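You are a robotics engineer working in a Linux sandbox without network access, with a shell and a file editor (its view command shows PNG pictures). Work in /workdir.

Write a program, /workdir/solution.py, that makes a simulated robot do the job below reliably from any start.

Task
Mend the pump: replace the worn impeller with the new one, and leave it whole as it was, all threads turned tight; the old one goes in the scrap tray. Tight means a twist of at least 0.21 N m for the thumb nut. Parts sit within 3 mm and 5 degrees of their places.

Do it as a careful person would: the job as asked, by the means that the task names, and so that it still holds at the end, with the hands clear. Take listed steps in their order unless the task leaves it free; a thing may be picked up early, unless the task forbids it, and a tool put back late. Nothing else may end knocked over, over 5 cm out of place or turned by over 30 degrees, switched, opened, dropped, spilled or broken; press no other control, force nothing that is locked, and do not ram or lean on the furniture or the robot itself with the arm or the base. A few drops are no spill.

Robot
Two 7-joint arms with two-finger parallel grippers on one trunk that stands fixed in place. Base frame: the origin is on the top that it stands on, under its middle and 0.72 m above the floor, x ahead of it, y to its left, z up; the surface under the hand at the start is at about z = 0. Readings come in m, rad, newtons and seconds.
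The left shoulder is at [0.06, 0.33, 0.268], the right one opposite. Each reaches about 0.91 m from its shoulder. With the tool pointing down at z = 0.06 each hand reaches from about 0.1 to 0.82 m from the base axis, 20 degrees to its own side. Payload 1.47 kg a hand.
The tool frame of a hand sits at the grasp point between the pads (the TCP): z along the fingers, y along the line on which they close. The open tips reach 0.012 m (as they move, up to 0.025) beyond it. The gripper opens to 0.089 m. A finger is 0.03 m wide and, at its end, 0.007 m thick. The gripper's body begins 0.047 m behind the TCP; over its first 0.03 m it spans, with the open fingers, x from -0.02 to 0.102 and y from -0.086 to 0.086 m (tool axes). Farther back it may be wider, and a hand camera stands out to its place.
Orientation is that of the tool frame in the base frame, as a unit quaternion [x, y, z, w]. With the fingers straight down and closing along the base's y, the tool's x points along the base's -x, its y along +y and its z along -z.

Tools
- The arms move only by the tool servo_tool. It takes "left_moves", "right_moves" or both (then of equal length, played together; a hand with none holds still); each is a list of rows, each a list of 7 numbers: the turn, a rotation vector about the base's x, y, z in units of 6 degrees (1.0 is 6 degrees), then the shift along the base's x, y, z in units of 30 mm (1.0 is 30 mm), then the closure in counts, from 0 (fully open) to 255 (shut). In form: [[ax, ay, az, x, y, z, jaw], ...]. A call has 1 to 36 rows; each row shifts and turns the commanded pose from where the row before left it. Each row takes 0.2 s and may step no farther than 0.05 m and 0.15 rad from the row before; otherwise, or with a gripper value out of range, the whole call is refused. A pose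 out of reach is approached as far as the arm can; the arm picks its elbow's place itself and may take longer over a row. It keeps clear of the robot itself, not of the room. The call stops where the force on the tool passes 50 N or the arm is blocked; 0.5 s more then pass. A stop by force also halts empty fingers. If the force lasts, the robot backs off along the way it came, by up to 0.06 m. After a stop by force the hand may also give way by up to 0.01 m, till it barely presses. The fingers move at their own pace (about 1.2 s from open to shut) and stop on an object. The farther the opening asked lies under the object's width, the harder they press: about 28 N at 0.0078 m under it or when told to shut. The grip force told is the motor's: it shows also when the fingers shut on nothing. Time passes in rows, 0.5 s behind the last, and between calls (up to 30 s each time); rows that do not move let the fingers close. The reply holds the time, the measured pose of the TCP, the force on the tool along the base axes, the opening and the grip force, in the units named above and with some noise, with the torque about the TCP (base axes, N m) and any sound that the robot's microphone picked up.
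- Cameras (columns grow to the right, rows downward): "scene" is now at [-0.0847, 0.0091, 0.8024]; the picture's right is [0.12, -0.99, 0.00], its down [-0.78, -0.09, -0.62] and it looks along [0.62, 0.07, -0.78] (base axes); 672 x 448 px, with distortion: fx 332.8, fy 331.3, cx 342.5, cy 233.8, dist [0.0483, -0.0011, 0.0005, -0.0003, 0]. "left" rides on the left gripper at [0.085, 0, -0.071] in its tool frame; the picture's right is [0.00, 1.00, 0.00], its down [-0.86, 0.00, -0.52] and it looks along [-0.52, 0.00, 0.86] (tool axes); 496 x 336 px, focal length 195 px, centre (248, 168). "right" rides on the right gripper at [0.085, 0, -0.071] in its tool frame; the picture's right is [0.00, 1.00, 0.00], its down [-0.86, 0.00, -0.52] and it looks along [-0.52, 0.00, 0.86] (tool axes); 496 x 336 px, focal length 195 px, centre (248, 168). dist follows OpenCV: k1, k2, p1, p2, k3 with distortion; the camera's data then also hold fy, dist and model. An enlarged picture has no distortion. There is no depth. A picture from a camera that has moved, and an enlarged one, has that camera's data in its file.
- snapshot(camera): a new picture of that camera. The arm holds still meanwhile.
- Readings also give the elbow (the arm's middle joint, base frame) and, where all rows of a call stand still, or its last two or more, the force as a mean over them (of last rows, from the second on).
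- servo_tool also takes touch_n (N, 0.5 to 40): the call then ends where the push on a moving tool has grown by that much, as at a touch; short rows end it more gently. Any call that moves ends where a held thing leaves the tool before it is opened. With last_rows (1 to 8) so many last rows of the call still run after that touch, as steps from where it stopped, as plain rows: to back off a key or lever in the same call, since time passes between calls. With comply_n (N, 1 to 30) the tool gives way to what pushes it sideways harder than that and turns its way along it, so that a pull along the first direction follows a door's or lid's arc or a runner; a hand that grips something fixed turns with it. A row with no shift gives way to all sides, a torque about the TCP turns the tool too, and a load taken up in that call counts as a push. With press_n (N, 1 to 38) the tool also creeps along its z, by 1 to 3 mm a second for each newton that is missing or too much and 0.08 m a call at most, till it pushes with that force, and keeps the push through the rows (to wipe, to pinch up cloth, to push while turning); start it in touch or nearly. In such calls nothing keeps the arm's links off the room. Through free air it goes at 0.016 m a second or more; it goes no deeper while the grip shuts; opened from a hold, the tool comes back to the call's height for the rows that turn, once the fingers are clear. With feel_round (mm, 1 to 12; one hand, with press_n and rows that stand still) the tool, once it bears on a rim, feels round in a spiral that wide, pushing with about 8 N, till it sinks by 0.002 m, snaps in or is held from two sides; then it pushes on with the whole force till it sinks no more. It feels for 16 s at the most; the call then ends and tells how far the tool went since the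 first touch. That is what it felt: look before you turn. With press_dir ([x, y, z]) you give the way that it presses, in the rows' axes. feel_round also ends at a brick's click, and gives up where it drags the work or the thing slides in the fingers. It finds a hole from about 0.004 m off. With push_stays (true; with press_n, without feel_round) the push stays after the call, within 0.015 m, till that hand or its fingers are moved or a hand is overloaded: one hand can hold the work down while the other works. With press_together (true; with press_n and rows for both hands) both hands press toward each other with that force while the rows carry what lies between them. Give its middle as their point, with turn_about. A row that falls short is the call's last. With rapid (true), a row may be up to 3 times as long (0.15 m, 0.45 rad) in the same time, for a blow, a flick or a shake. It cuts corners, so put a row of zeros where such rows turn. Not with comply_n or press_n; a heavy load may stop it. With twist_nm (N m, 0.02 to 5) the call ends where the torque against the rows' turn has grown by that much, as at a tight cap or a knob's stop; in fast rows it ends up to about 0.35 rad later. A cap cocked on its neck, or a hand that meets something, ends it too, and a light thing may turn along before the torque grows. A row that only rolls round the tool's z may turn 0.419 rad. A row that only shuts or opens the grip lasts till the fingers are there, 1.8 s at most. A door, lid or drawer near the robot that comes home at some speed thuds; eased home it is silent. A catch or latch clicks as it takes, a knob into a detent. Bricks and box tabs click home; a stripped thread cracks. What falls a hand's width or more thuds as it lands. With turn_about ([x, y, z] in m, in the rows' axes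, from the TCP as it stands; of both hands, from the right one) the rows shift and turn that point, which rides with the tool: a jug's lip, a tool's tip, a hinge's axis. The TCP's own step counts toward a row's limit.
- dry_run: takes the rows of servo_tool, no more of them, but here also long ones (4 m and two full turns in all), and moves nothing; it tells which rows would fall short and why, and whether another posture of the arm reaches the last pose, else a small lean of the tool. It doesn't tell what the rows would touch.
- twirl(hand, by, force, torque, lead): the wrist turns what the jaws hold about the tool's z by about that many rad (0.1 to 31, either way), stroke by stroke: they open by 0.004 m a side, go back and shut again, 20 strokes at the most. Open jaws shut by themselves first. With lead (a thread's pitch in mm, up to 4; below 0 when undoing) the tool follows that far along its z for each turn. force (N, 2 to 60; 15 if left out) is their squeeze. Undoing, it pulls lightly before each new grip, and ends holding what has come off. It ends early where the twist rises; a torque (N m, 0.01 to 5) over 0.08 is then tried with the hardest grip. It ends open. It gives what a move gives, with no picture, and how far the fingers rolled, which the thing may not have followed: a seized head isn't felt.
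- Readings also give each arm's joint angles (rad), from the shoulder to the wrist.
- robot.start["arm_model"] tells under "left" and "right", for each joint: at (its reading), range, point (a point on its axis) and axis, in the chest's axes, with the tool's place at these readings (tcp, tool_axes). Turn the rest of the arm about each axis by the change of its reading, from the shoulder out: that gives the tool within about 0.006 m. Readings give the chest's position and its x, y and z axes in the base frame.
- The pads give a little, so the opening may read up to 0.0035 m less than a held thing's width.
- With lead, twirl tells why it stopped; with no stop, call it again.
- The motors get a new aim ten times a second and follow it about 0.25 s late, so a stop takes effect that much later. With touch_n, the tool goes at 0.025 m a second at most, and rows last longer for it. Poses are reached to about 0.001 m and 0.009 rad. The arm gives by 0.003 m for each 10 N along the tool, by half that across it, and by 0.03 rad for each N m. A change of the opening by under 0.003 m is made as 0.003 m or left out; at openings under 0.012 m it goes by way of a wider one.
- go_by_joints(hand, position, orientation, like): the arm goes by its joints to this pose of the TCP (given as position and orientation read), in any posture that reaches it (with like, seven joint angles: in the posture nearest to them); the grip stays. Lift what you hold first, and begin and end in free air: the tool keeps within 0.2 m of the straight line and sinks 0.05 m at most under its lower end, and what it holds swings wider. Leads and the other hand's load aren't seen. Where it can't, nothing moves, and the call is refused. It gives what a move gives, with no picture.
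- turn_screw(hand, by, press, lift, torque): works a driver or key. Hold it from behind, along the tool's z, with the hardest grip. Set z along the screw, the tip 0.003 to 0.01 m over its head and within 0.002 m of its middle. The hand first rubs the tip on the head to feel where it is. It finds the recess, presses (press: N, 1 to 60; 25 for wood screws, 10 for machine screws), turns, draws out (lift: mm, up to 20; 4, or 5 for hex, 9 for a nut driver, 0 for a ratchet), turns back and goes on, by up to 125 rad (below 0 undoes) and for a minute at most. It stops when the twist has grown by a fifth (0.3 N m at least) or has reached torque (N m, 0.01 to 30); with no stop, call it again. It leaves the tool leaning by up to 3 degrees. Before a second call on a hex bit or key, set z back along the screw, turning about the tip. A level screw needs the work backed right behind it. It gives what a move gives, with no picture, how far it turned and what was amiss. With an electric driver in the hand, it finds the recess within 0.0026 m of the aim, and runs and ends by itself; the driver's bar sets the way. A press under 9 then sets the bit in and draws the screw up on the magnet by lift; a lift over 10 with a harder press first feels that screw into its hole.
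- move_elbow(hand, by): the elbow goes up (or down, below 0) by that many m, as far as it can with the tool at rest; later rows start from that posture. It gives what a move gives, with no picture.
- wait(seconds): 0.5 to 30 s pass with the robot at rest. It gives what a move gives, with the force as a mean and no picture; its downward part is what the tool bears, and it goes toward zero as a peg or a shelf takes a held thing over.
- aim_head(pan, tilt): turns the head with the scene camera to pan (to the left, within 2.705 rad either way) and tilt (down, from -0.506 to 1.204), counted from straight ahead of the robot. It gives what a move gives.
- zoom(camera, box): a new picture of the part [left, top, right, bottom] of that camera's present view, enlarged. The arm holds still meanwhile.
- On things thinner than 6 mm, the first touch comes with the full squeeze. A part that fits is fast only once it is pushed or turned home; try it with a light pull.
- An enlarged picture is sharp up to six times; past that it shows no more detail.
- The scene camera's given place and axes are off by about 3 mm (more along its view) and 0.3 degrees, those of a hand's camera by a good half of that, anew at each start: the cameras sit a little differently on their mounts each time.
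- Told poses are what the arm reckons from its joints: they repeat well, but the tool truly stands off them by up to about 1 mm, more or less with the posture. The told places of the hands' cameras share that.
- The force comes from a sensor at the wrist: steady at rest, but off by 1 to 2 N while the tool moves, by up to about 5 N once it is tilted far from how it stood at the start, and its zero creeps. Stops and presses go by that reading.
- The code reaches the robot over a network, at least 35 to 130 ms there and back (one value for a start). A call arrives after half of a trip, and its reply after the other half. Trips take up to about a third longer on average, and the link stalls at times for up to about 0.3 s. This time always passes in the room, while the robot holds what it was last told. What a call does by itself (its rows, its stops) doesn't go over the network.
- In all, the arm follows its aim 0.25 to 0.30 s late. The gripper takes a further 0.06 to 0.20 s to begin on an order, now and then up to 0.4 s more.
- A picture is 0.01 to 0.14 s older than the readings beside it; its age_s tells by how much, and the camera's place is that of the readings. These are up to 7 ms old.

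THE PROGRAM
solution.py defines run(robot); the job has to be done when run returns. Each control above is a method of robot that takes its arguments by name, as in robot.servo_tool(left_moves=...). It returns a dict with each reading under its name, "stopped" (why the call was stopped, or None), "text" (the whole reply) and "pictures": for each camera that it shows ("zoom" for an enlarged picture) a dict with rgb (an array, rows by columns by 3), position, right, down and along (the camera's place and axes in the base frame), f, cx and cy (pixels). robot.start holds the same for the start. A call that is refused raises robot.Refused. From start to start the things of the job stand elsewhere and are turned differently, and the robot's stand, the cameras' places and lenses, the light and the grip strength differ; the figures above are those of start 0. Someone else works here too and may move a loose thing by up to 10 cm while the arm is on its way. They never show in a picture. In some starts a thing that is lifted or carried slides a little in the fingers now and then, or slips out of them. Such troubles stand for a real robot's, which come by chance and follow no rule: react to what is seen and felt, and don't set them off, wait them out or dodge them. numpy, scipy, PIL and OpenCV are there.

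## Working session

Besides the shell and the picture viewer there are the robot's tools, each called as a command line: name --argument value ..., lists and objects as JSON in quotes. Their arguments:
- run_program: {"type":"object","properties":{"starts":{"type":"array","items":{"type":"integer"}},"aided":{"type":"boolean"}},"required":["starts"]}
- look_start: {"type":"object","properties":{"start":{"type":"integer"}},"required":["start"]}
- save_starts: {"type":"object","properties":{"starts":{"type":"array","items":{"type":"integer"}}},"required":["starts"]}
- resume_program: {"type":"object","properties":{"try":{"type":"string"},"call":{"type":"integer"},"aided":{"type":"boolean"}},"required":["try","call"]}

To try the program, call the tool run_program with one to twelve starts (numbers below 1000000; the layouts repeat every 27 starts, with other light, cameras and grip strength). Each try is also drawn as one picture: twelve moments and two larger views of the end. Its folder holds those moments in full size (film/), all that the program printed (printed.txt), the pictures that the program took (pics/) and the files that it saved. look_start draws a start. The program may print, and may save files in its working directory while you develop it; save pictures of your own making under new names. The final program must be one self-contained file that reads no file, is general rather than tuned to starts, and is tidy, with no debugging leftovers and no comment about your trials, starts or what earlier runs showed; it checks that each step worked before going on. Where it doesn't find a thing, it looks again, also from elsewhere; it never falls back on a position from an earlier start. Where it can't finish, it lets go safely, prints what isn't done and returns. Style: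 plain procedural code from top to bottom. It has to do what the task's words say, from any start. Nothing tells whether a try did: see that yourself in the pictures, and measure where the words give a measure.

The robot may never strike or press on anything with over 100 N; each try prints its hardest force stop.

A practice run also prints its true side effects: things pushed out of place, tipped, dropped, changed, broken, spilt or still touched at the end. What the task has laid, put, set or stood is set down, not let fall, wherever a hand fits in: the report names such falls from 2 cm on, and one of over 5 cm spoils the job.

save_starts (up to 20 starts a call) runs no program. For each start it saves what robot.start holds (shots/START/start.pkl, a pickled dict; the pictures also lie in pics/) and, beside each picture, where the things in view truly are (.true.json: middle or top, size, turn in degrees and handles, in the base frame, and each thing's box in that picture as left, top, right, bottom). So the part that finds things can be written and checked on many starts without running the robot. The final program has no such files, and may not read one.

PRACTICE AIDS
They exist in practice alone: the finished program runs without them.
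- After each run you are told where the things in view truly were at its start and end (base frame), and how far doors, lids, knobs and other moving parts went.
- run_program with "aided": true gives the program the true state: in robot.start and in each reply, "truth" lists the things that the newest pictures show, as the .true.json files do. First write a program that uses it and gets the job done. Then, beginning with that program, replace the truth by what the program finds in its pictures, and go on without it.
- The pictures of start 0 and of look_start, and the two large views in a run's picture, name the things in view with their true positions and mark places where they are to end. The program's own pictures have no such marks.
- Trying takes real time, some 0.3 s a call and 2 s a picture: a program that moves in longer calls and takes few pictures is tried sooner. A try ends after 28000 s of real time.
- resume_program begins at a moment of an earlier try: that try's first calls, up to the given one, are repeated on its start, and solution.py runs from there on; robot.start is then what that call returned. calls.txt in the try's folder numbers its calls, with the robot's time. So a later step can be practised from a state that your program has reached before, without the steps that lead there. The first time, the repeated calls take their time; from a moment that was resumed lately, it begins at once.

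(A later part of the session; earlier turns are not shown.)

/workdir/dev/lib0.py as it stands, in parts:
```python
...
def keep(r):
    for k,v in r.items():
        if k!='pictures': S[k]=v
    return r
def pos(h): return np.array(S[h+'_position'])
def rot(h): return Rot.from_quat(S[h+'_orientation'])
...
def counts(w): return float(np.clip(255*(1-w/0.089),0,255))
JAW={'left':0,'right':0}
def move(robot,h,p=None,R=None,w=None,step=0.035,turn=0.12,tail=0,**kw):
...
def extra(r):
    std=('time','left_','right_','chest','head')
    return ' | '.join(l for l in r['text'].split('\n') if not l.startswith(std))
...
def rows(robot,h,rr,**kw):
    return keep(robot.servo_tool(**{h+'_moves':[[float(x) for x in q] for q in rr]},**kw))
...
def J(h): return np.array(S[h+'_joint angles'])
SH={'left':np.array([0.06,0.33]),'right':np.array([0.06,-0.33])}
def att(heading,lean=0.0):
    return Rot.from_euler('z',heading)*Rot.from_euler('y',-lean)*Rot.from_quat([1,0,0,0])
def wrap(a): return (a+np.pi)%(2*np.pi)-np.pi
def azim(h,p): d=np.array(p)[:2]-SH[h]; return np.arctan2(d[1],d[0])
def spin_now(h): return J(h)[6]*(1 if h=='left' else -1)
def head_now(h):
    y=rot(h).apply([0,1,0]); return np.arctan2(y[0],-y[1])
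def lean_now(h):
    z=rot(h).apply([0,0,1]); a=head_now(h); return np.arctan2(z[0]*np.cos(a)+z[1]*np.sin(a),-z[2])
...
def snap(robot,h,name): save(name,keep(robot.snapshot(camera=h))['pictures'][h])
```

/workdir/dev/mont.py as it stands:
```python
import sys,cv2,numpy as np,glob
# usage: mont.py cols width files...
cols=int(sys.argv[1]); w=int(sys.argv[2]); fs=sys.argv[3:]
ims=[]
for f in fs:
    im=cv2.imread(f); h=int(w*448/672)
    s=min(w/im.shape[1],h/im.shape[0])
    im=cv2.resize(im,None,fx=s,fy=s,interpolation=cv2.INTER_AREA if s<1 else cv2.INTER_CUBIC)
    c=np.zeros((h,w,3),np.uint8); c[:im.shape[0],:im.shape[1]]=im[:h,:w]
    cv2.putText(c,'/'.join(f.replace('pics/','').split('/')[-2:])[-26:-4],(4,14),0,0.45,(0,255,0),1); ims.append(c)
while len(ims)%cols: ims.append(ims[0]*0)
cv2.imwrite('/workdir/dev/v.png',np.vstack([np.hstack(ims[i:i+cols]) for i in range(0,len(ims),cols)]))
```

View /workdir/dev/v.png

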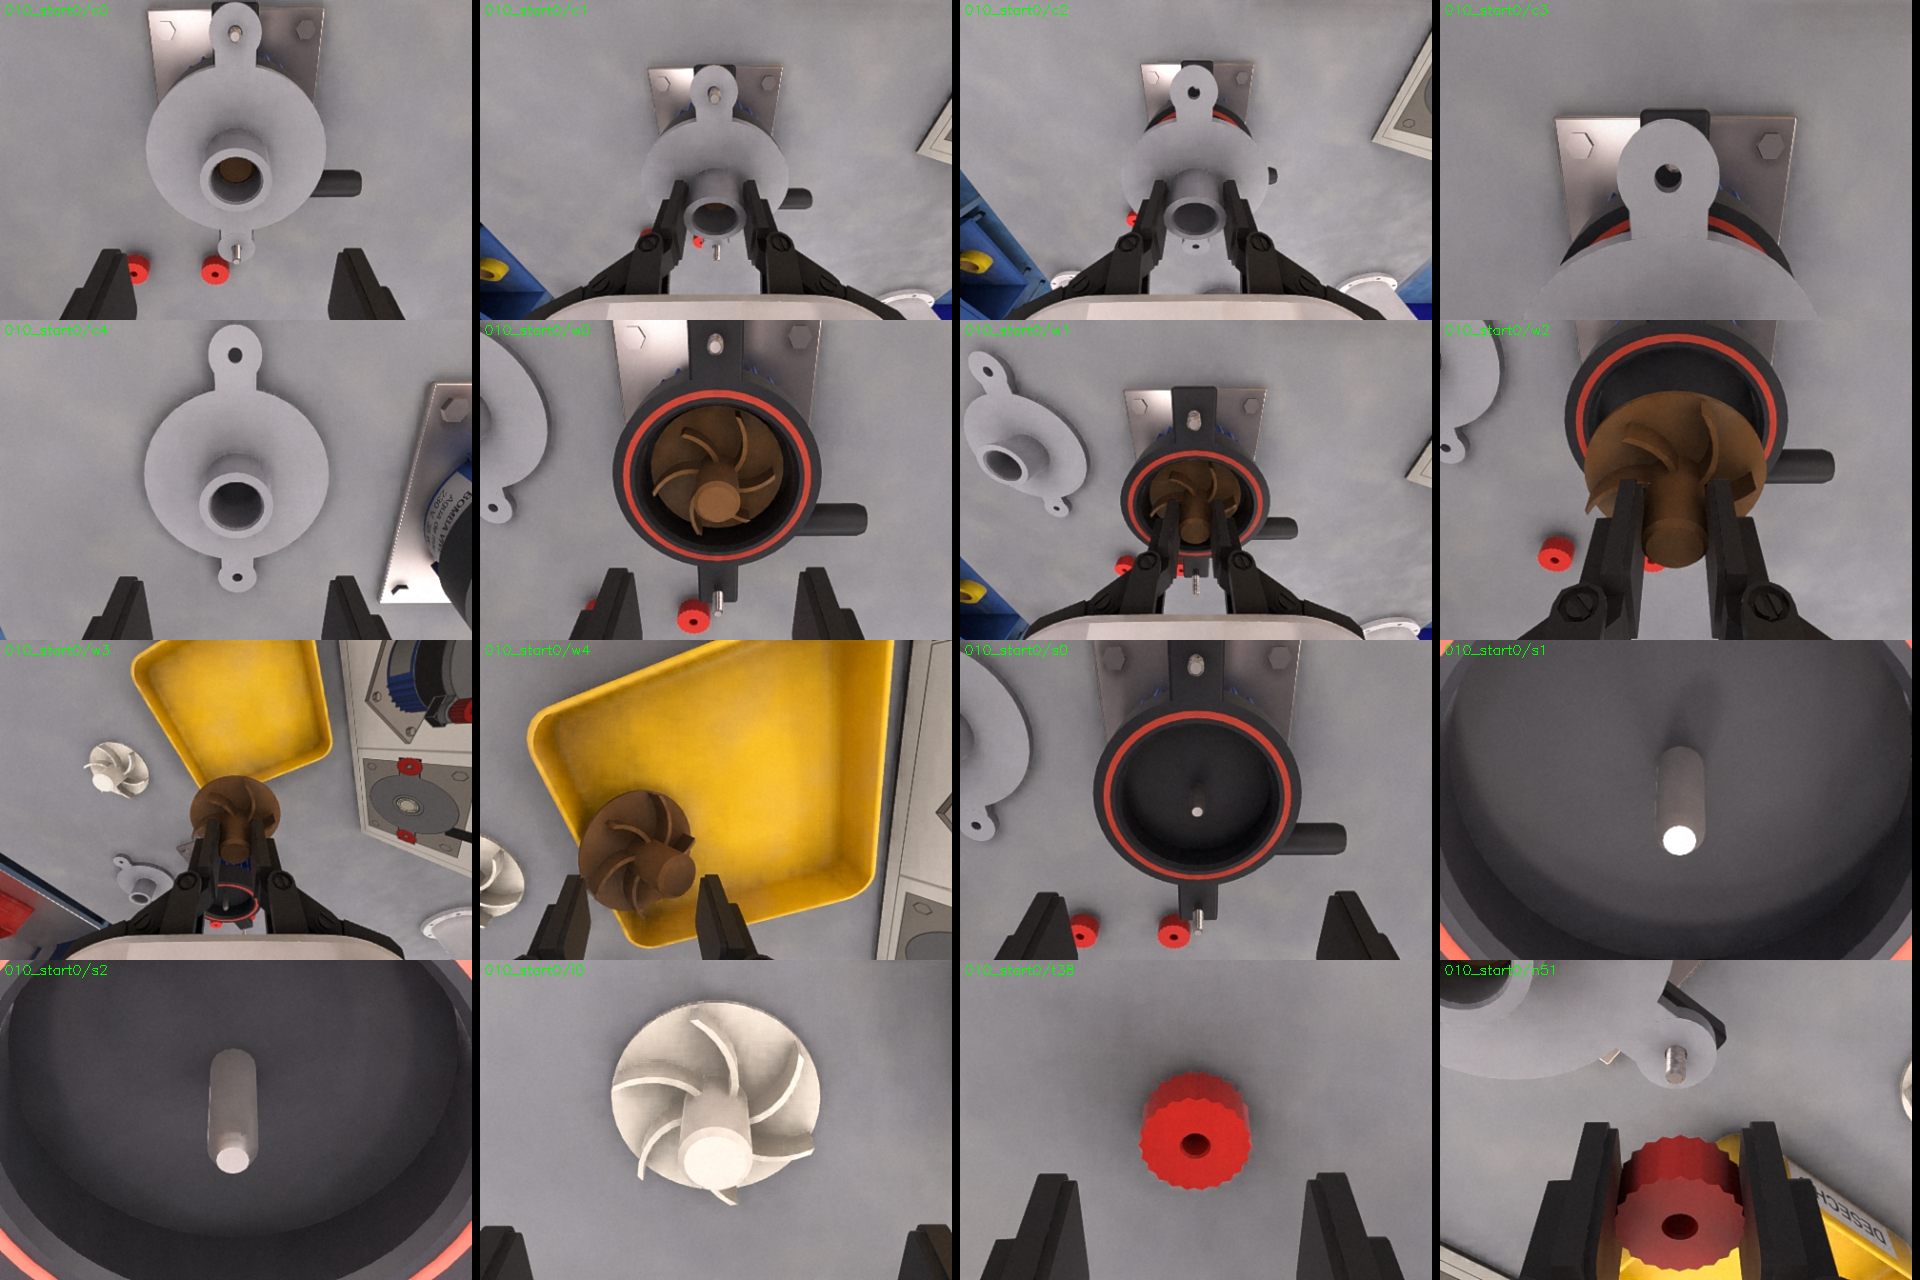

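```bash
cd /workdir; cat > dev/geo.py <<'E'
import numpy as np, cv2, pickle, json
from scipy.spatial.transform import Rotation as Rot
np.set_printoptions(precision=4,suppress=True,linewidth=150)
def start(s): return pickle.load(open(f'/workdir/shots/{s}/start.pkl','rb'))
def things(s):
    th={}
    for c in ['scene','left','right']:
        for t in json.load(open(f'/workdir/shots/{s}/pics/000_{c}.true.json'))['things']:
            th.setdefault(t['name'],t)
    return th
def project(c,P):
    d=np.asarray(P,float)-c['position']; z=np.maximum(d@c['along'],1e-3); x=d@c['right']/z; y=d@c['down']/z
    if 'dist' in c:
        k1,k2,p1,p2,k3=c['dist']; r2=np.minimum(x*x+y*y,4); g=1+k1*r2+k2*r2**2+k3*r2**3
        x,y=x*g+2*p1*x*y+p2*(r2+2*x*x),y*g+p1*(r2+2*y*y)+2*p2*x*y
    return np.stack([c['cx']+c['f']*x,c['cy']+c.get('fy',c['f'])*y],-1)
def ray(c,u,v):
    K=np.array([[c['f'],0,c['cx']],[0,c.get('fy',c['f']),c['cy']],[0,0,1]])
    x,y=cv2.undistortPoints(np.array([[[u,v]]],float),K,c.get('dist',np.zeros(5)))[0,0]
    d=c['along']+x*c['right']+y*c['down']; return d/np.linalg.norm(d)
def tri(rays):
    A=sum(np.eye(3)-np.outer(d,d) for o,d in rays); b=sum((np.eye(3)-np.outer(d,d))@o for o,d in rays)
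    P=np.linalg.solve(A,b); return P,[round(float(np.linalg.norm(np.cross(P-o,d))),4) for o,d in rays]
def pumpframe(s):
    t=things(s)['pump cover']; R=Rot.from_euler('z',t['yaw']-180,degrees=True); return np.array([*t['centre'][:2],0]),R
def ortho(c,ctr,half,res,z):
    g=np.arange(-half,half+res/2,res); X,Y=np.meshgrid(ctr[0]+g,ctr[1]+g)
    uv=project(c,np.stack([X,Y,X*0+z],-1)).astype(np.float32)
    return cv2.remap(c['rgb'],uv[...,0],uv[...,1],cv2.INTER_LINEAR)
E
cat > dev/t1.py <<'E'
from geo import *
def pr(s,u,v):
    c=start(s)['pictures']['scene']; o,R=pumpframe(s); return R.inv().apply(c['position']-o),R.inv().apply(ray(c,u,v))
print('panel top',tri([pr(0,640,238),pr(15,472,203),pr(25,0,0)][:2]+[pr(6,535,198)]))
print('panel bot',tri([pr(0,540,335),pr(15,430,297)]))
for s in (0,15,13): print(s,pr(s,300,200)[0])
ims=[]
for s in range(27):
    c=start(s)['pictures']['scene']; o,R=pumpframe(s)
    im=ortho(c,[0.4,0],0.66,0.005,0)[:,:,::-1]; im=np.ascontiguousarray(im.transpose(1,0,2)[::-1,::-1]); cv2.putText(im,str(s),(5,20),0,0.7,(0,255,0),2); ims.append(im)
ims.append(ims[0]*0)
cv2.imwrite('v.png',np.vstack([np.hstack(ims[i:i+7]) for i in range(0,28,7)]))
E
cd dev; python3 t1.py
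```

```text
panel top (array([-0.1965, -0.4196,  0.4524]), [0.0175, 0.0066, 0.0112])
panel bot (array([-0.1933, -0.4584,  0.0661]), [0.0078, 0.0078])
0 [-0.5347 -0.0509  0.8024]
15 [-0.445  -0.2262  0.7934]
13 [-0.0398  0.344   0.7829]
```

View /workdir/dev/v.png

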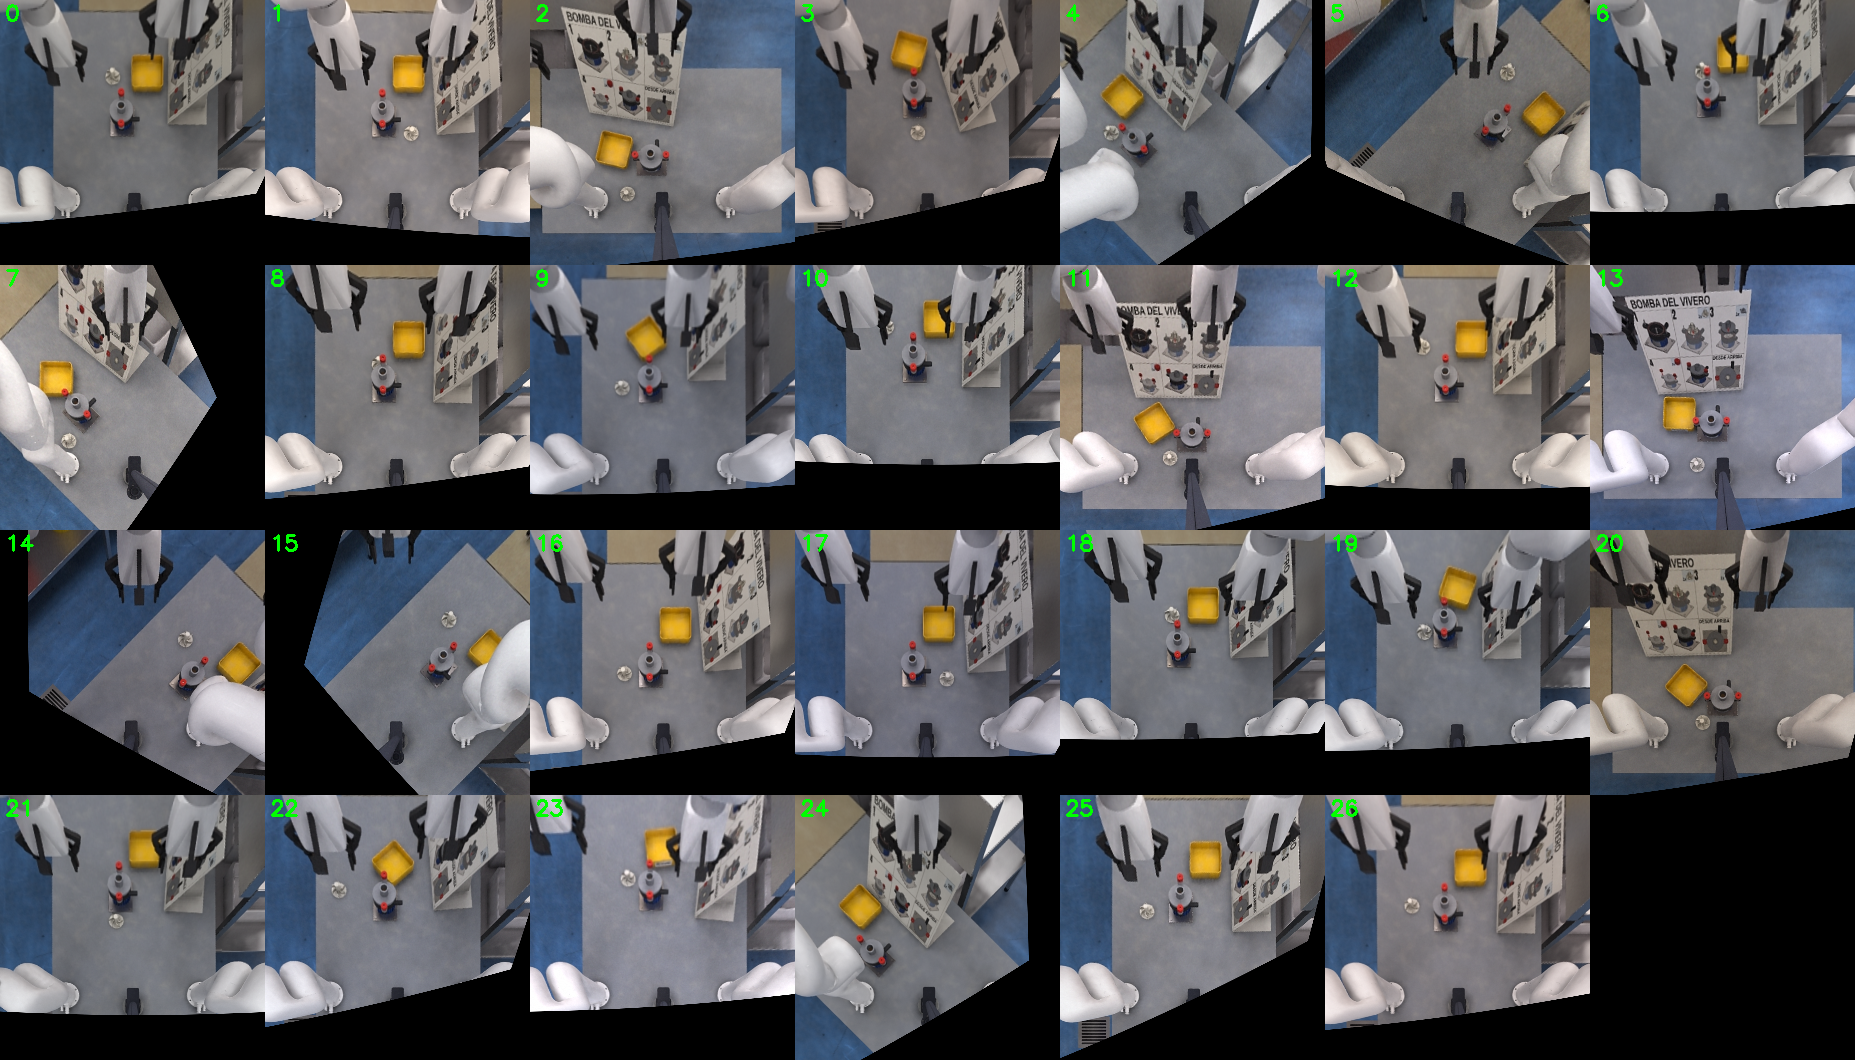

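```bash
cd /workdir; python3 dev/mont.py 3 640 shots/17/pics/000_scene.png shots/17/pics/000_right.png shots/15/pics/000_right.png shots/14/pics/000_right.png shots/24/pics/000_right.png runs/010_start0/film/10*
```

```text
(no output)
```

View /workdir/dev/v.png

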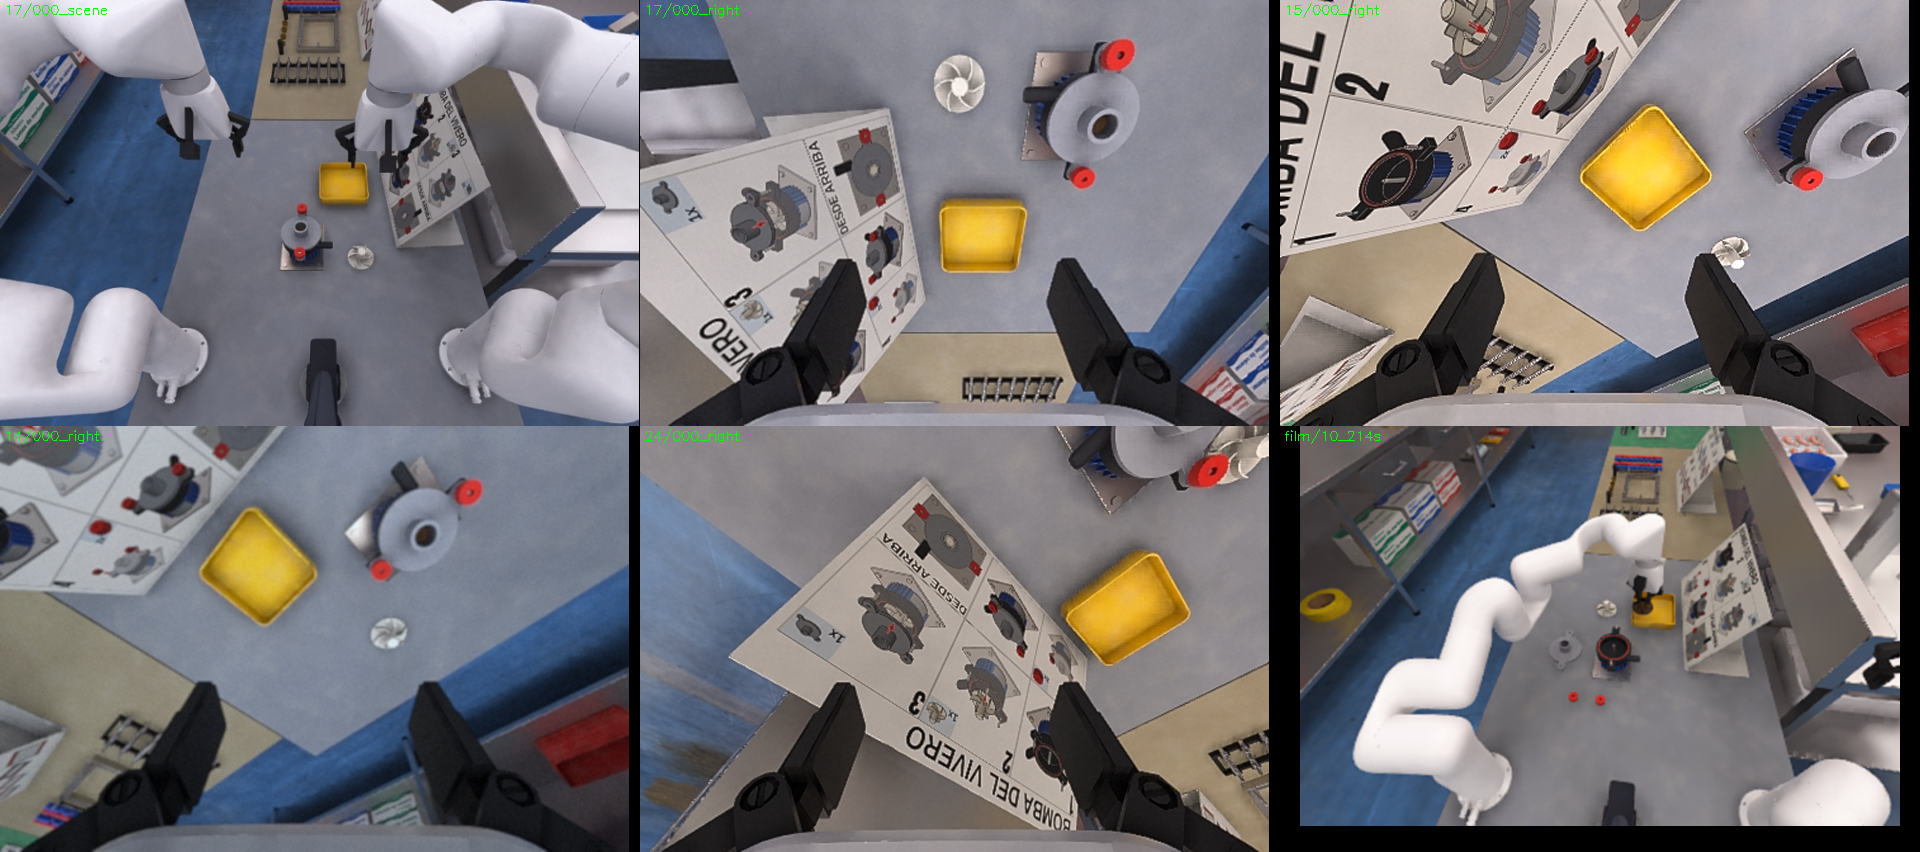

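```bash
cd /workdir/dev; cat > t1.py <<'E'
from geo import *
def pr(s,u,v):
    c=start(s)['pictures']['scene']; o,R=pumpframe(s); return R.inv().apply(c['position']-o),R.inv().apply(ray(c,u,v))
print('panel top',tri([pr(*a) for a in [(0,641,238),(1,518,196),(6,523,201),(8,641,231),(12,540,217),(15,474,202),(17,608,219),(18,592,219),(21,526,191),(26,604,240)]]))
print('panel top',tri([pr(*a) for a in [(0,641,238),(1,518,196),(6,523,201),(8,641,231),(12,540,217),(17,608,219),(18,592,219),(21,526,191),(26,604,240)]]))
for s in range(27):
    o,R=pumpframe(s); print(s,R.inv().apply(np.array([0.06,-0.33,0])-o)[:2],R.inv().apply(np.array([0.06,0.33,0])-o)[:2],end=';')
E
python3 t1.py
```

```text
panel top (array([-0.1744, -0.4377,  0.4124]), [0.0069, 0.0054, 0.0236, 0.0292, 0.0099, 0.0162, 0.0165, 0.0158, 0.0154, 0.002])
panel top (array([-0.2124, -0.3984,  0.4507]), [0.0051, 0.0031, 0.0163, 0.0262, 0.0069, 0.0233, 0.0127, 0.0195, 0.0021])
0 [-0.39 -0.39] [-0.39  0.27];1 [-0.39 -0.39] [-0.39  0.27];2 [-0.38  0.18] [0.28 0.18];3 [-0.49 -0.39] [-0.49  0.27];4 [-0.5911 -0.2362] [-0.1245  0.2305];5 [-0.1245 -0.3507] [-0.5911  0.116 ];6 [-0.49 -0.39] [-0.49  0.27];7 [-0.5911 -0.2362] [-0.1245  0.2305];8 [-0.39 -0.39] [-0.39  0.27];9 [-0.39 -0.39] [-0.39  0.27];10 [-0.49 -0.39] [-0.49  0.27];11 [-0.33  0.13] [0.33 0.13];12 [-0.39 -0.39] [-0.39  0.27];13 [-0.38  0.18] [0.28 0.18];14 [-0.1245 -0.2008] [-0.5911  0.2659];15 [-0.1245 -0.3012] [-0.5911  0.1655];16 [-0.29 -0.39] [-0.29  0.27];17 [-0.29 -0.39] [-0.29  0.27];18 [-0.39 -0.39] [-0.39  0.27];19 [-0.49 -0.39] [-0.49  0.27];20 [-0.33  0.13] [0.33 0.13];21 [-0.49 -0.39] [-0.49  0.27];22 [-0.44 -0.39] [-0.44  0.27];23 [-0.49 -0.39] [-0.49  0.27];24 [-0.5409 -0.2864] [-0.0742  0.1803];25 [-0.44 -0.39] [-0.44  0.27];26 [-0.39 -0.39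] [-0.39  0.27];
```

```bash
cd /workdir/dev; cat > t1.py <<'E'
from geo import *
def pr(s,u,v):
    c=start(s)['pictures']['scene']; o,R=pumpframe(s); return R.inv().apply(c['position']-o),R.inv().apply(ray(c,u,v))
for a in [(0,641,238),(1,518,196),(6,523,201),(8,641,231),(12,540,217),(15,474,202),(17,608,219),(18,592,219),(21,526,191),(26,604,240),(4,584,179)]:
    o,d=pr(*a); print(a[0],o,[(o+d*(z-o[2])/d[2])[:2] for z in (0.4,0.3,0.2,0.1)])
E
python3 t1.py
```

```text
0 [-0.5347 -0.0509  0.8024] [array([-0.1698, -0.4528]), array([-0.0792, -0.5527]), array([ 0.0115, -0.6525]), array([ 0.1022, -0.7524])]
1 [-0.536  -0.0662  0.8002] [array([-0.1702, -0.4451]), array([-0.0788, -0.5397]), array([ 0.0126, -0.6344]), array([ 0.104 , -0.7291])]
6 [-0.6299 -0.0576  0.809 ] [array([-0.1243, -0.4559]), array([-0.0007, -0.5533]), array([ 0.1229, -0.6507]), array([ 0.2465, -0.7481])]
8 [-0.5359 -0.0508  0.8008] [array([-0.1663, -0.4867]), array([-0.074 , -0.5954]), array([ 0.0182, -0.7042]), array([ 0.1104, -0.8129])]
12 [-0.5342 -0.0604  0.8024] [array([-0.1732, -0.4367]), array([-0.0835, -0.5302]), array([ 0.0062, -0.6237]), array([ 0.0959, -0.7172])]
15 [-0.445  -0.2262  0.7934] [array([-0.1493, -0.4608]), array([-0.0741, -0.5204]), array([ 0.0011, -0.5801]), array([ 0.0762, -0.6397])]
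17 [-0.4397 -0.0599  0.7955] [array([-0.1538, -0.4377]), array([-0.0816, -0.5332]), array([-0.0093, -0.6288]), array([ 0.063 , -0.7243])]
18 [-0.5342 -0.0582  0.8025] [array([-0.173 , -0.4277]), array([-0.0833, -0.5195]), array([ 0.0065, -0.6113]), array([ 0.0962, -0.7031])]
21 [-0.6333 -0.0601  0.8037] [array([-0.1835, -0.4411]), array([-0.072 , -0.5354]), array([ 0.0394, -0.6298]), array([ 0.1508, -0.7242])]
26 [-0.5346 -0.0496  0.8028] [array([-0.1642, -0.4471]), array([-0.0722, -0.5458]), array([ 0.0198, -0.6445]), array([ 0.1117, -0.7432])]
4 [-0.4435  0.1393  0.7966] [array([-0.1392, -0.4215]), array([-0.0625, -0.5629]), array([ 0.0143, -0.7043]), array([ 0.091 , -0.8457])]
```

```bash
cd /workdir/dev; cat > t2.py <<'E'
from geo import *
import sys
R='/workdir/runs/010_start0/'
def load(n): return pickle.load(open(R+n+'.pkl','rb'))
def polar(name,ctr,z,rmax,r0=0.0):
    c,S=load(name)
    im=ortho(c,ctr,rmax,rmax/190,z)[:380,:380,::-1].copy()
    for k in range(1,int(rmax/0.005)+1):
        p=int(round(k*0.005/rmax*190))
        for s in (-1,1):
            cv2.line(im,(190+s*p,187),(190+s*p,193),(0,255,0),1); cv2.line(im,(187,190+s*p),(193,190+s*p),(0,255,0),1)
    cv2.putText(im,f'{name} z={z}',(4,14),0,0.5,(0,255,0),1)
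    return im
ims=[polar('t38',(0.3,0.16),0.018,0.02),polar('c4',(0.47,0.22),0.036,0.025),polar('c4',(0.538,0.22),0.008,0.02),polar('s0',(0.45,0.06),0.072,0.06),
polar('i0',(0.669,0.108),0.04,0.02),polar('i0',(0.669,0.108),0.003,0.045),polar('s1',(0.45,0.06),0.08,0.012),polar('s2',(0.45,0.06),0.08,0.012),polar('s0',(0.518,0.06),0.095,0.02),polar('c0',(0.45,0.06),0.006,0.11)]
cv2.imwrite('v.png',np.vstack([np.hstack(ims[:5]),np.hstack(ims[5:])]))
E
python3 t2.py
```

```text
(no output)
```

View /workdir/dev/v.png

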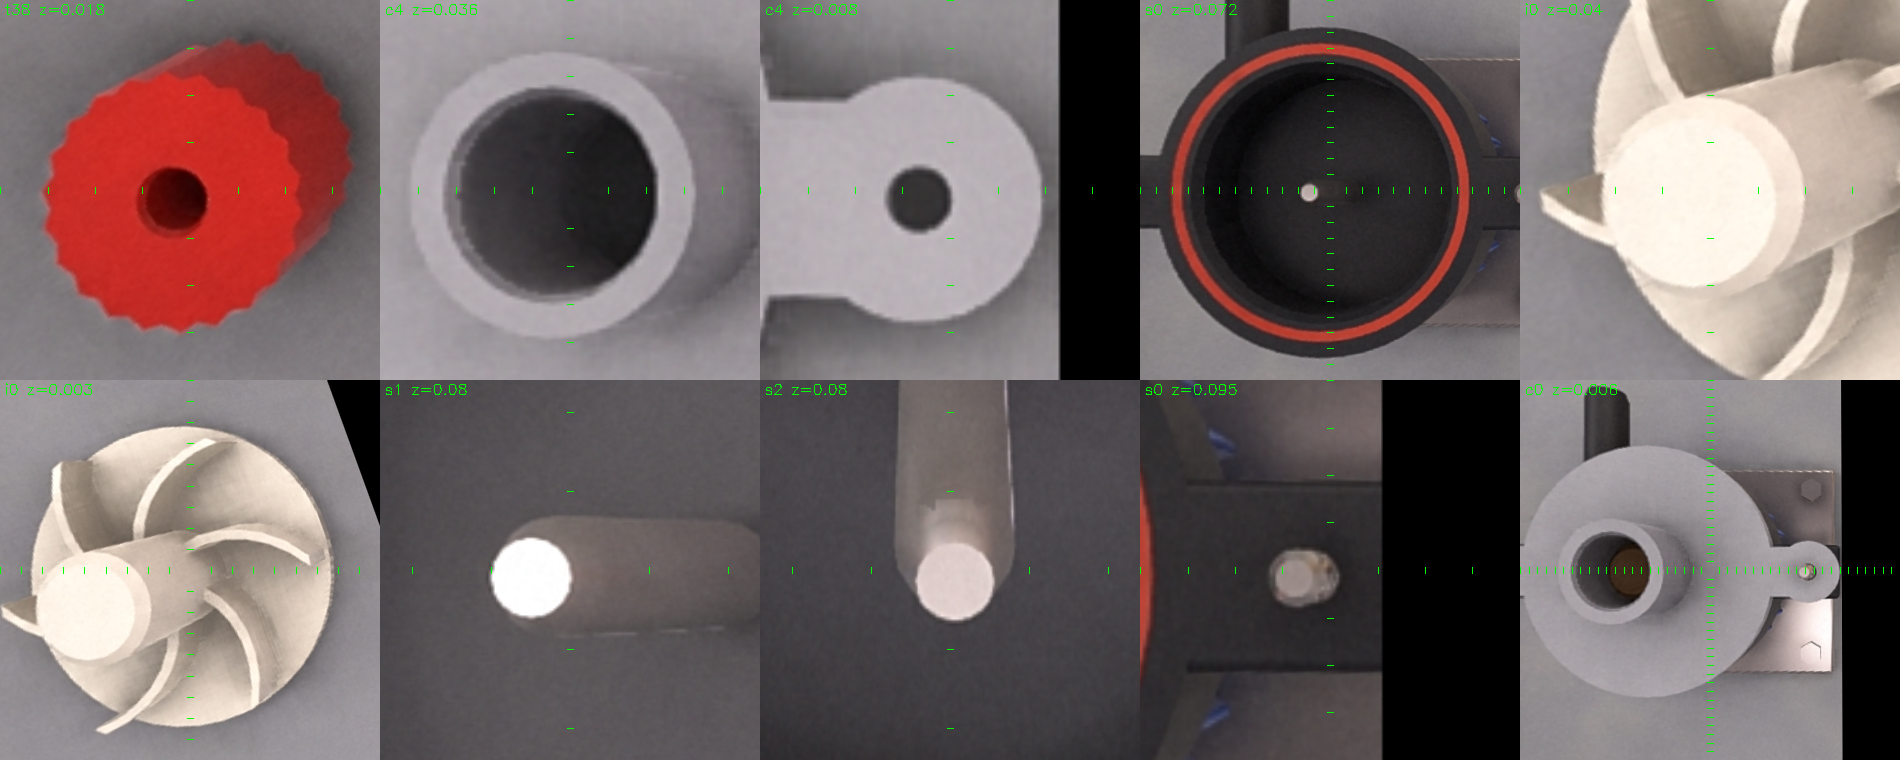

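```bash
cd /workdir; cat > dev/e1.py <<'E'
import time
def cyl(h,az,r,z): return np.array([*(SH[h]+r*np.array([np.cos(az),np.sin(az)])),z])
def path(h,p0,h0,l0,s0,p,heading,lean,n):
    a0,a1=azim(h,p0),azim(h,p); r0,r1=np.linalg.norm(p0[:2]-SH[h]),np.linalg.norm(p[:2]-SH[h]); s1=wrap(heading-a1)
    return [(cyl(h,a0+(a1-a0)*t,r0+(r1-r0)*t,p0[2]+(p[2]-p0[2])*t),att(a0+(a1-a0)*t+s0+(s1-s0)*t,l0+(lean-l0)*t)) for t in np.arange(1,n+1)/n]
def torows(h,ps):
    rr=[];P,R=pos(h),rot(h)
    for P1,R1 in ps:
        rr.append([float(x) for x in list((R1*R.inv()).as_rotvec()/np.radians(6))+list((P1-P)/0.03)+[JAW[h]]]); P,R=P1,R1
    return rr
def cgo(robot,h,p,heading,lean=0,n=36):
    s0=spin_now(h)+wrap(head_now(h)-azim(h,pos(h))-spin_now(h))
    r=rows(robot,h,torows(h,path(h,pos(h),0,lean_now(h),s0,np.array(p),heading,lean,n))); print(h,pos(h),J(h),S[h+'_elbow'],extra(r)[60:])
def run(robot):
    keep(robot.start)
    for h,sg in (('left',1),('right',-1)):
        move(robot,h,[*pos(h)[:2],0.45])
        cgo(robot,h,cyl(h,sg*1.57,0.27,0.48),sg*1.57)
    snap(robot,'scene','sc')
    h='right'; JAW[h]=counts(0.04)
    cgo(robot,h,[0.3,0.05,0.3],1.0,n=24)
    T=np.array([0.18,0.316,0.05])
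    for lean in (-0.35,0,0.26,0.52):
        out=[]
        for k in range(12):
            hd=k*np.pi/6; p=T-att(hd,lean).apply([0,0,0.017])+[0,0,-0.017]
            s0=spin_now(h); ps=path(h,pos(h),0,0,s0,p+[0,0,0.1],hd,lean,6); ps+=[(p,att(hd,lean))]
            t=time.time(); r=robot.dry_run(right_moves=torows(h,ps))
            print(lean,k*30,round(time.time()-t,1),r['text'][22:150])
    for d in ([0.0,0,-0.1],[0.02,0,0],[0,0.02,0],[0,0,0.02],[0.002,0,0],[0.0005,0,0],[0.0005,0,0],[-0.0005,0,0]):
        p0=pos(h); move(robot,h,p0+d); a=pos(h)-p0-d; keep(robot.wait(seconds=0.5)); b=pos(h)-p0-d; keep(robot.wait(seconds=1)); print(d,a*1000,b*1000,(pos(h)-p0-d)*1000)
E
cat dev/lib0.py dev/e1.py > solution.py
```

```text
(no output)
```

run_program --starts '[7]'

```text
start 7: the program ran to its end; ended at 58 s after 78 calls; force stops 0; side effects: none; picture: runs/011_start7/film.png
truly, at the start (base frame, m): new impeller middle [0.18, 0.316, 0.02], turned -55.0 degrees; pump cover middle [0.311, 0.255, 0.09], turned -135.0 degrees; thumb nut middle [0.359, 0.303, 0.089], turned -135.0 degrees; thumb nut middle [0.263, 0.207, 0.089], turned -135.0 degrees; worn impeller middle [0.311, 0.255, 0.072], turned -135.0 degrees; scrap top [0.472, 0.368, 0.004], turned 89.0 degrees; leaflet middle [0.673, 0.137, 0.133], turned -129.0 degrees; scrap tray middle [0.472, 0.368, 0.018], turned 89.0 degrees
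truly, at the end (base frame, m): new impeller middle [0.18, 0.316, 0.02], turned -55.0 degrees; pump cover middle [0.311, 0.255, 0.09], turned -135.0 degrees; thumb nut middle [0.359, 0.303, 0.089], turned -135.0 degrees; thumb nut middle [0.263, 0.207, 0.089], turned -135.0 degrees; worn impeller middle [0.311, 0.255, 0.072], turned -135.0 degrees; scrap top [0.472, 0.368, 0.004], turned 89.0 degrees; leaflet middle [0.673, 0.137, 0.133], turned -129.0 degrees; scrap tray middle [0.472, 0.368, 0.018], turned 89.0 degrees
e last
0.26 300 0.4 short: row 4, 5, 6, 7 (row 4: the arm would meet the other arm; short by 0.02 m and 0.122 rad; no clear posture reaches the last
0.26 330 0.3 short: row 4, 5, 6, 7 (row 4: the arm would meet the other arm; short by 0.007 m and 0.035 rad; no clear posture reaches the las
0.52 0 0.3 short: row 4, 5, 6, 7 (row 4: the arm would meet the other arm; short by 0.022 m and 0.07 rad; no clear posture reaches the last
0.52 30 0.3 short: row 4, 5, 6, 7 (row 4: the arm would meet the other arm; short by 0.013 m and 0.035 rad; no clear posture reaches the las
0.52 60 0.3 short: row 5, 6, 7 (row 5: the arm would meet the other arm; short by 0.045 m and 0.052 rad; no clear posture reaches the last p
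0.52 90 0.4 short: row 6, 7 (row 6: the arm would meet the other arm; short by 0.053 m and 0.122 rad; no clear posture reaches the last pose
0.52 120 0.3 short: row 5, 6, 7 (row 5: the arm would meet the other arm; short by 0.021 m and 0.07 rad; another posture of the arm reaches t
0.52 150 0.4 short: row 5, 6, 7 (row 5: the arm would meet the other arm; short by 0.054 m and 0.262 rad; another posture of the arm reaches 
0.52 180 0.4 short: row 4, 5, 6, 7 (row 4: the arm would meet the other arm; short by 0.014 m and 0.087 rad; another posture of the arm reach
0.52 210 0.4 short: row 4, 5, 6, 7 (row 4: the arm would meet the other arm; short by 0.016 m and 0.122 rad; no clear posture reaches the las
0.52 240 0.4 short: row 4, 5, 6, 7 (row 4: the arm would meet the other arm; short by 0.009 m and 0.087 rad; no clear posture reaches the las
0.52 270 0.4 short: row 4, 5, 6, 7 (row 4: the arm would meet the other arm; short by 0.04 m and 0.297 rad; no clear posture reaches the last
0.52 300 0.3 short: row 4, 5, 6, 7 (row 4: the arm would meet the other arm; short by 0.031 m and 0.192 rad; no clear posture reaches the las
0.52 330 0.3 short: row 4, 5, 6, 7 (row 4: the arm would meet the other arm; short by 0.027 m and 0.14 rad; no clear posture reaches the last
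[0.0, 0, -0.1] [ 0.1 -0.1 -0.1] [ 0.3 -0.3  0.2] [ 0.3 -0.3  0.1]
[0.02, 0, 0] [ 0.1  0.  -0.3] [ 0.1 -0.1 -0.1] [ 0.1 -0.1 -0.1]
[0, 0.02, 0] [ 0.8  0.3 -0.1] [0.9 0.  0. ] [0.9 0.1 0. ]
[0, 0, 0.02] [-0.1  0.   0.9] [-0.2  0.1  0.6] [-0.2  0.1  0.6]
[0.002, 0, 0] [-0.3  0.2  0.1] [-0.1  0.   0. ] [0. 0. 0.]
[0.0005, 0, 0] [-0.6  0.   0. ] [-0.6  0.   0. ] [-0.6  0.   0. ]
[0.0005, 0, 0] [ 1.   0.  -0.1] [ 0.8  0.  -0.2] [ 0.8  0.  -0.2]
[-0.0005, 0, 0] [-0.9 -0.3  0.1] [-0.8 -0.3  0.2] [-0.8 -0.3  0.2]
```

```bash
cd /workdir; head -2 runs/011_start7/printed.txt;sed -n 3,3p runs/011_start7/printed.txt; sed -n 4,51p runs/011_start7/printed.txt | sed -e 's/the arm would meet the other arm/OTHER/; s/no clear posture.*/NO/; s/another posture.*/ALT/; s/short: //' | cut -c1-90 | awk 'NR%2==1'; python3 dev/mont.py 2 700 runs/011_start7/sc.png runs/011_start7/film/11*
```

```text
left [0.06   0.6003 0.4827] [-1.354 -0.546 -0.122  1.782 -0.065  1.901  0.093] [0.031, 0.226, 0.5459] 4]
right [ 0.06   -0.5997  0.4816] [-0.656 -0.67  -0.454  1.773 -0.304  1.969  0.424] [-0.0691, -0.26, 0.5271] 538]
right [0.299  0.0497 0.2988] [ 0.49  -0.113  0.489  1.946  0.058  1.3   -0.04 ] [0.06, -0.3018, 0.5639] 967]
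-0.35 0 0.6 row 5, 6, 7 (row 5: OTHER; short by 0.009 m and 0.035 rad; ALT
-0.35 60 0.3 row 5, 6, 7 (row 5: OTHER; short by 0.051 m and 0.052 rad; NO
-0.35 120 0.3 row 4, 5, 6, 7 (row 4: OTHER; short by 0.011 m and 0.035 rad; NO
-0.35 180 0.4 row 3, 4, 5, 6, 7 (row 3: OTHER; short by 0.007 m and 0.052 rad; NO
-0.35 240 0.5 row 3, 4, 5, 6, 7 (row 3: OTHER; short by 0.019 m and 0.192 rad; NO
-0.35 300 0.4 row 5, 6, 7 (row 5: OTHER; short by 0.006 m and 0.035 rad; ALT
0 0 0.5 row 5, 6, 7 (row 5: OTHER; short by 0.039 m and 0.122 rad; NO
0 60 0.3 row 5, 6, 7 (row 5: OTHER; short by 0.049 m and 0.0 rad; NO
0 120 0.3 row 5, 6, 7 (row 5: OTHER; short by 0.043 m and 0.122 rad; NO
0 180 0.3 row 4, 5, 6, 7 (row 4: OTHER; short by 0.052 m and 0.314 rad; NO
0 240 0.5 row 3, 4, 5, 6, 7 (row 3: OTHER; short by 0.006 m and 0.052 rad; NO
0 300 0.4 row 5, 6, 7 (row 5: OTHER; short by 0.054 m and 0.314 rad; NO
0.26 0 0.3 row 5, 6, 7 (row 5: OTHER; short by 0.059 m and 0.175 rad; NO
0.26 60 0.3 row 5, 6, 7 (row 5: OTHER; short by 0.044 m and 0.035 rad; NO
0.26 120 0.3 row 5, 6, 7 (row 5: OTHER; short by 0.029 m and 0.087 rad; NO
0.26 180 0.4 row 4, 5, 6, 7 (row 4: OTHER; short by 0.038 m and 0.244 rad; NO
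0.26 240 0.4 row 4, 5, 6, 7 (row 4: OTHER; short by 0.042 m and 0.401 rad; NO
0.26 300 0.4 row 4, 5, 6, 7 (row 4: OTHER; short by 0.02 m and 0.122 rad; NO
0.52 0 0.3 row 4, 5, 6, 7 (row 4: OTHER; short by 0.022 m and 0.07 rad; NO
0.52 60 0.3 row 5, 6, 7 (row 5: OTHER; short by 0.045 m and 0.052 rad; NO
0.52 120 0.3 row 5, 6, 7 (row 5: OTHER; short by 0.021 m and 0.07 rad; ALT
0.52 180 0.4 row 4, 5, 6, 7 (row 4: OTHER; short by 0.014 m and 0.087 rad; ALT
0.52 240 0.4 row 4, 5, 6, 7 (row 4: OTHER; short by 0.009 m and 0.087 rad; NO
0.52 300 0.3 row 4, 5, 6, 7 (row 4: OTHER; short by 0.031 m and 0.192 rad; NO
```

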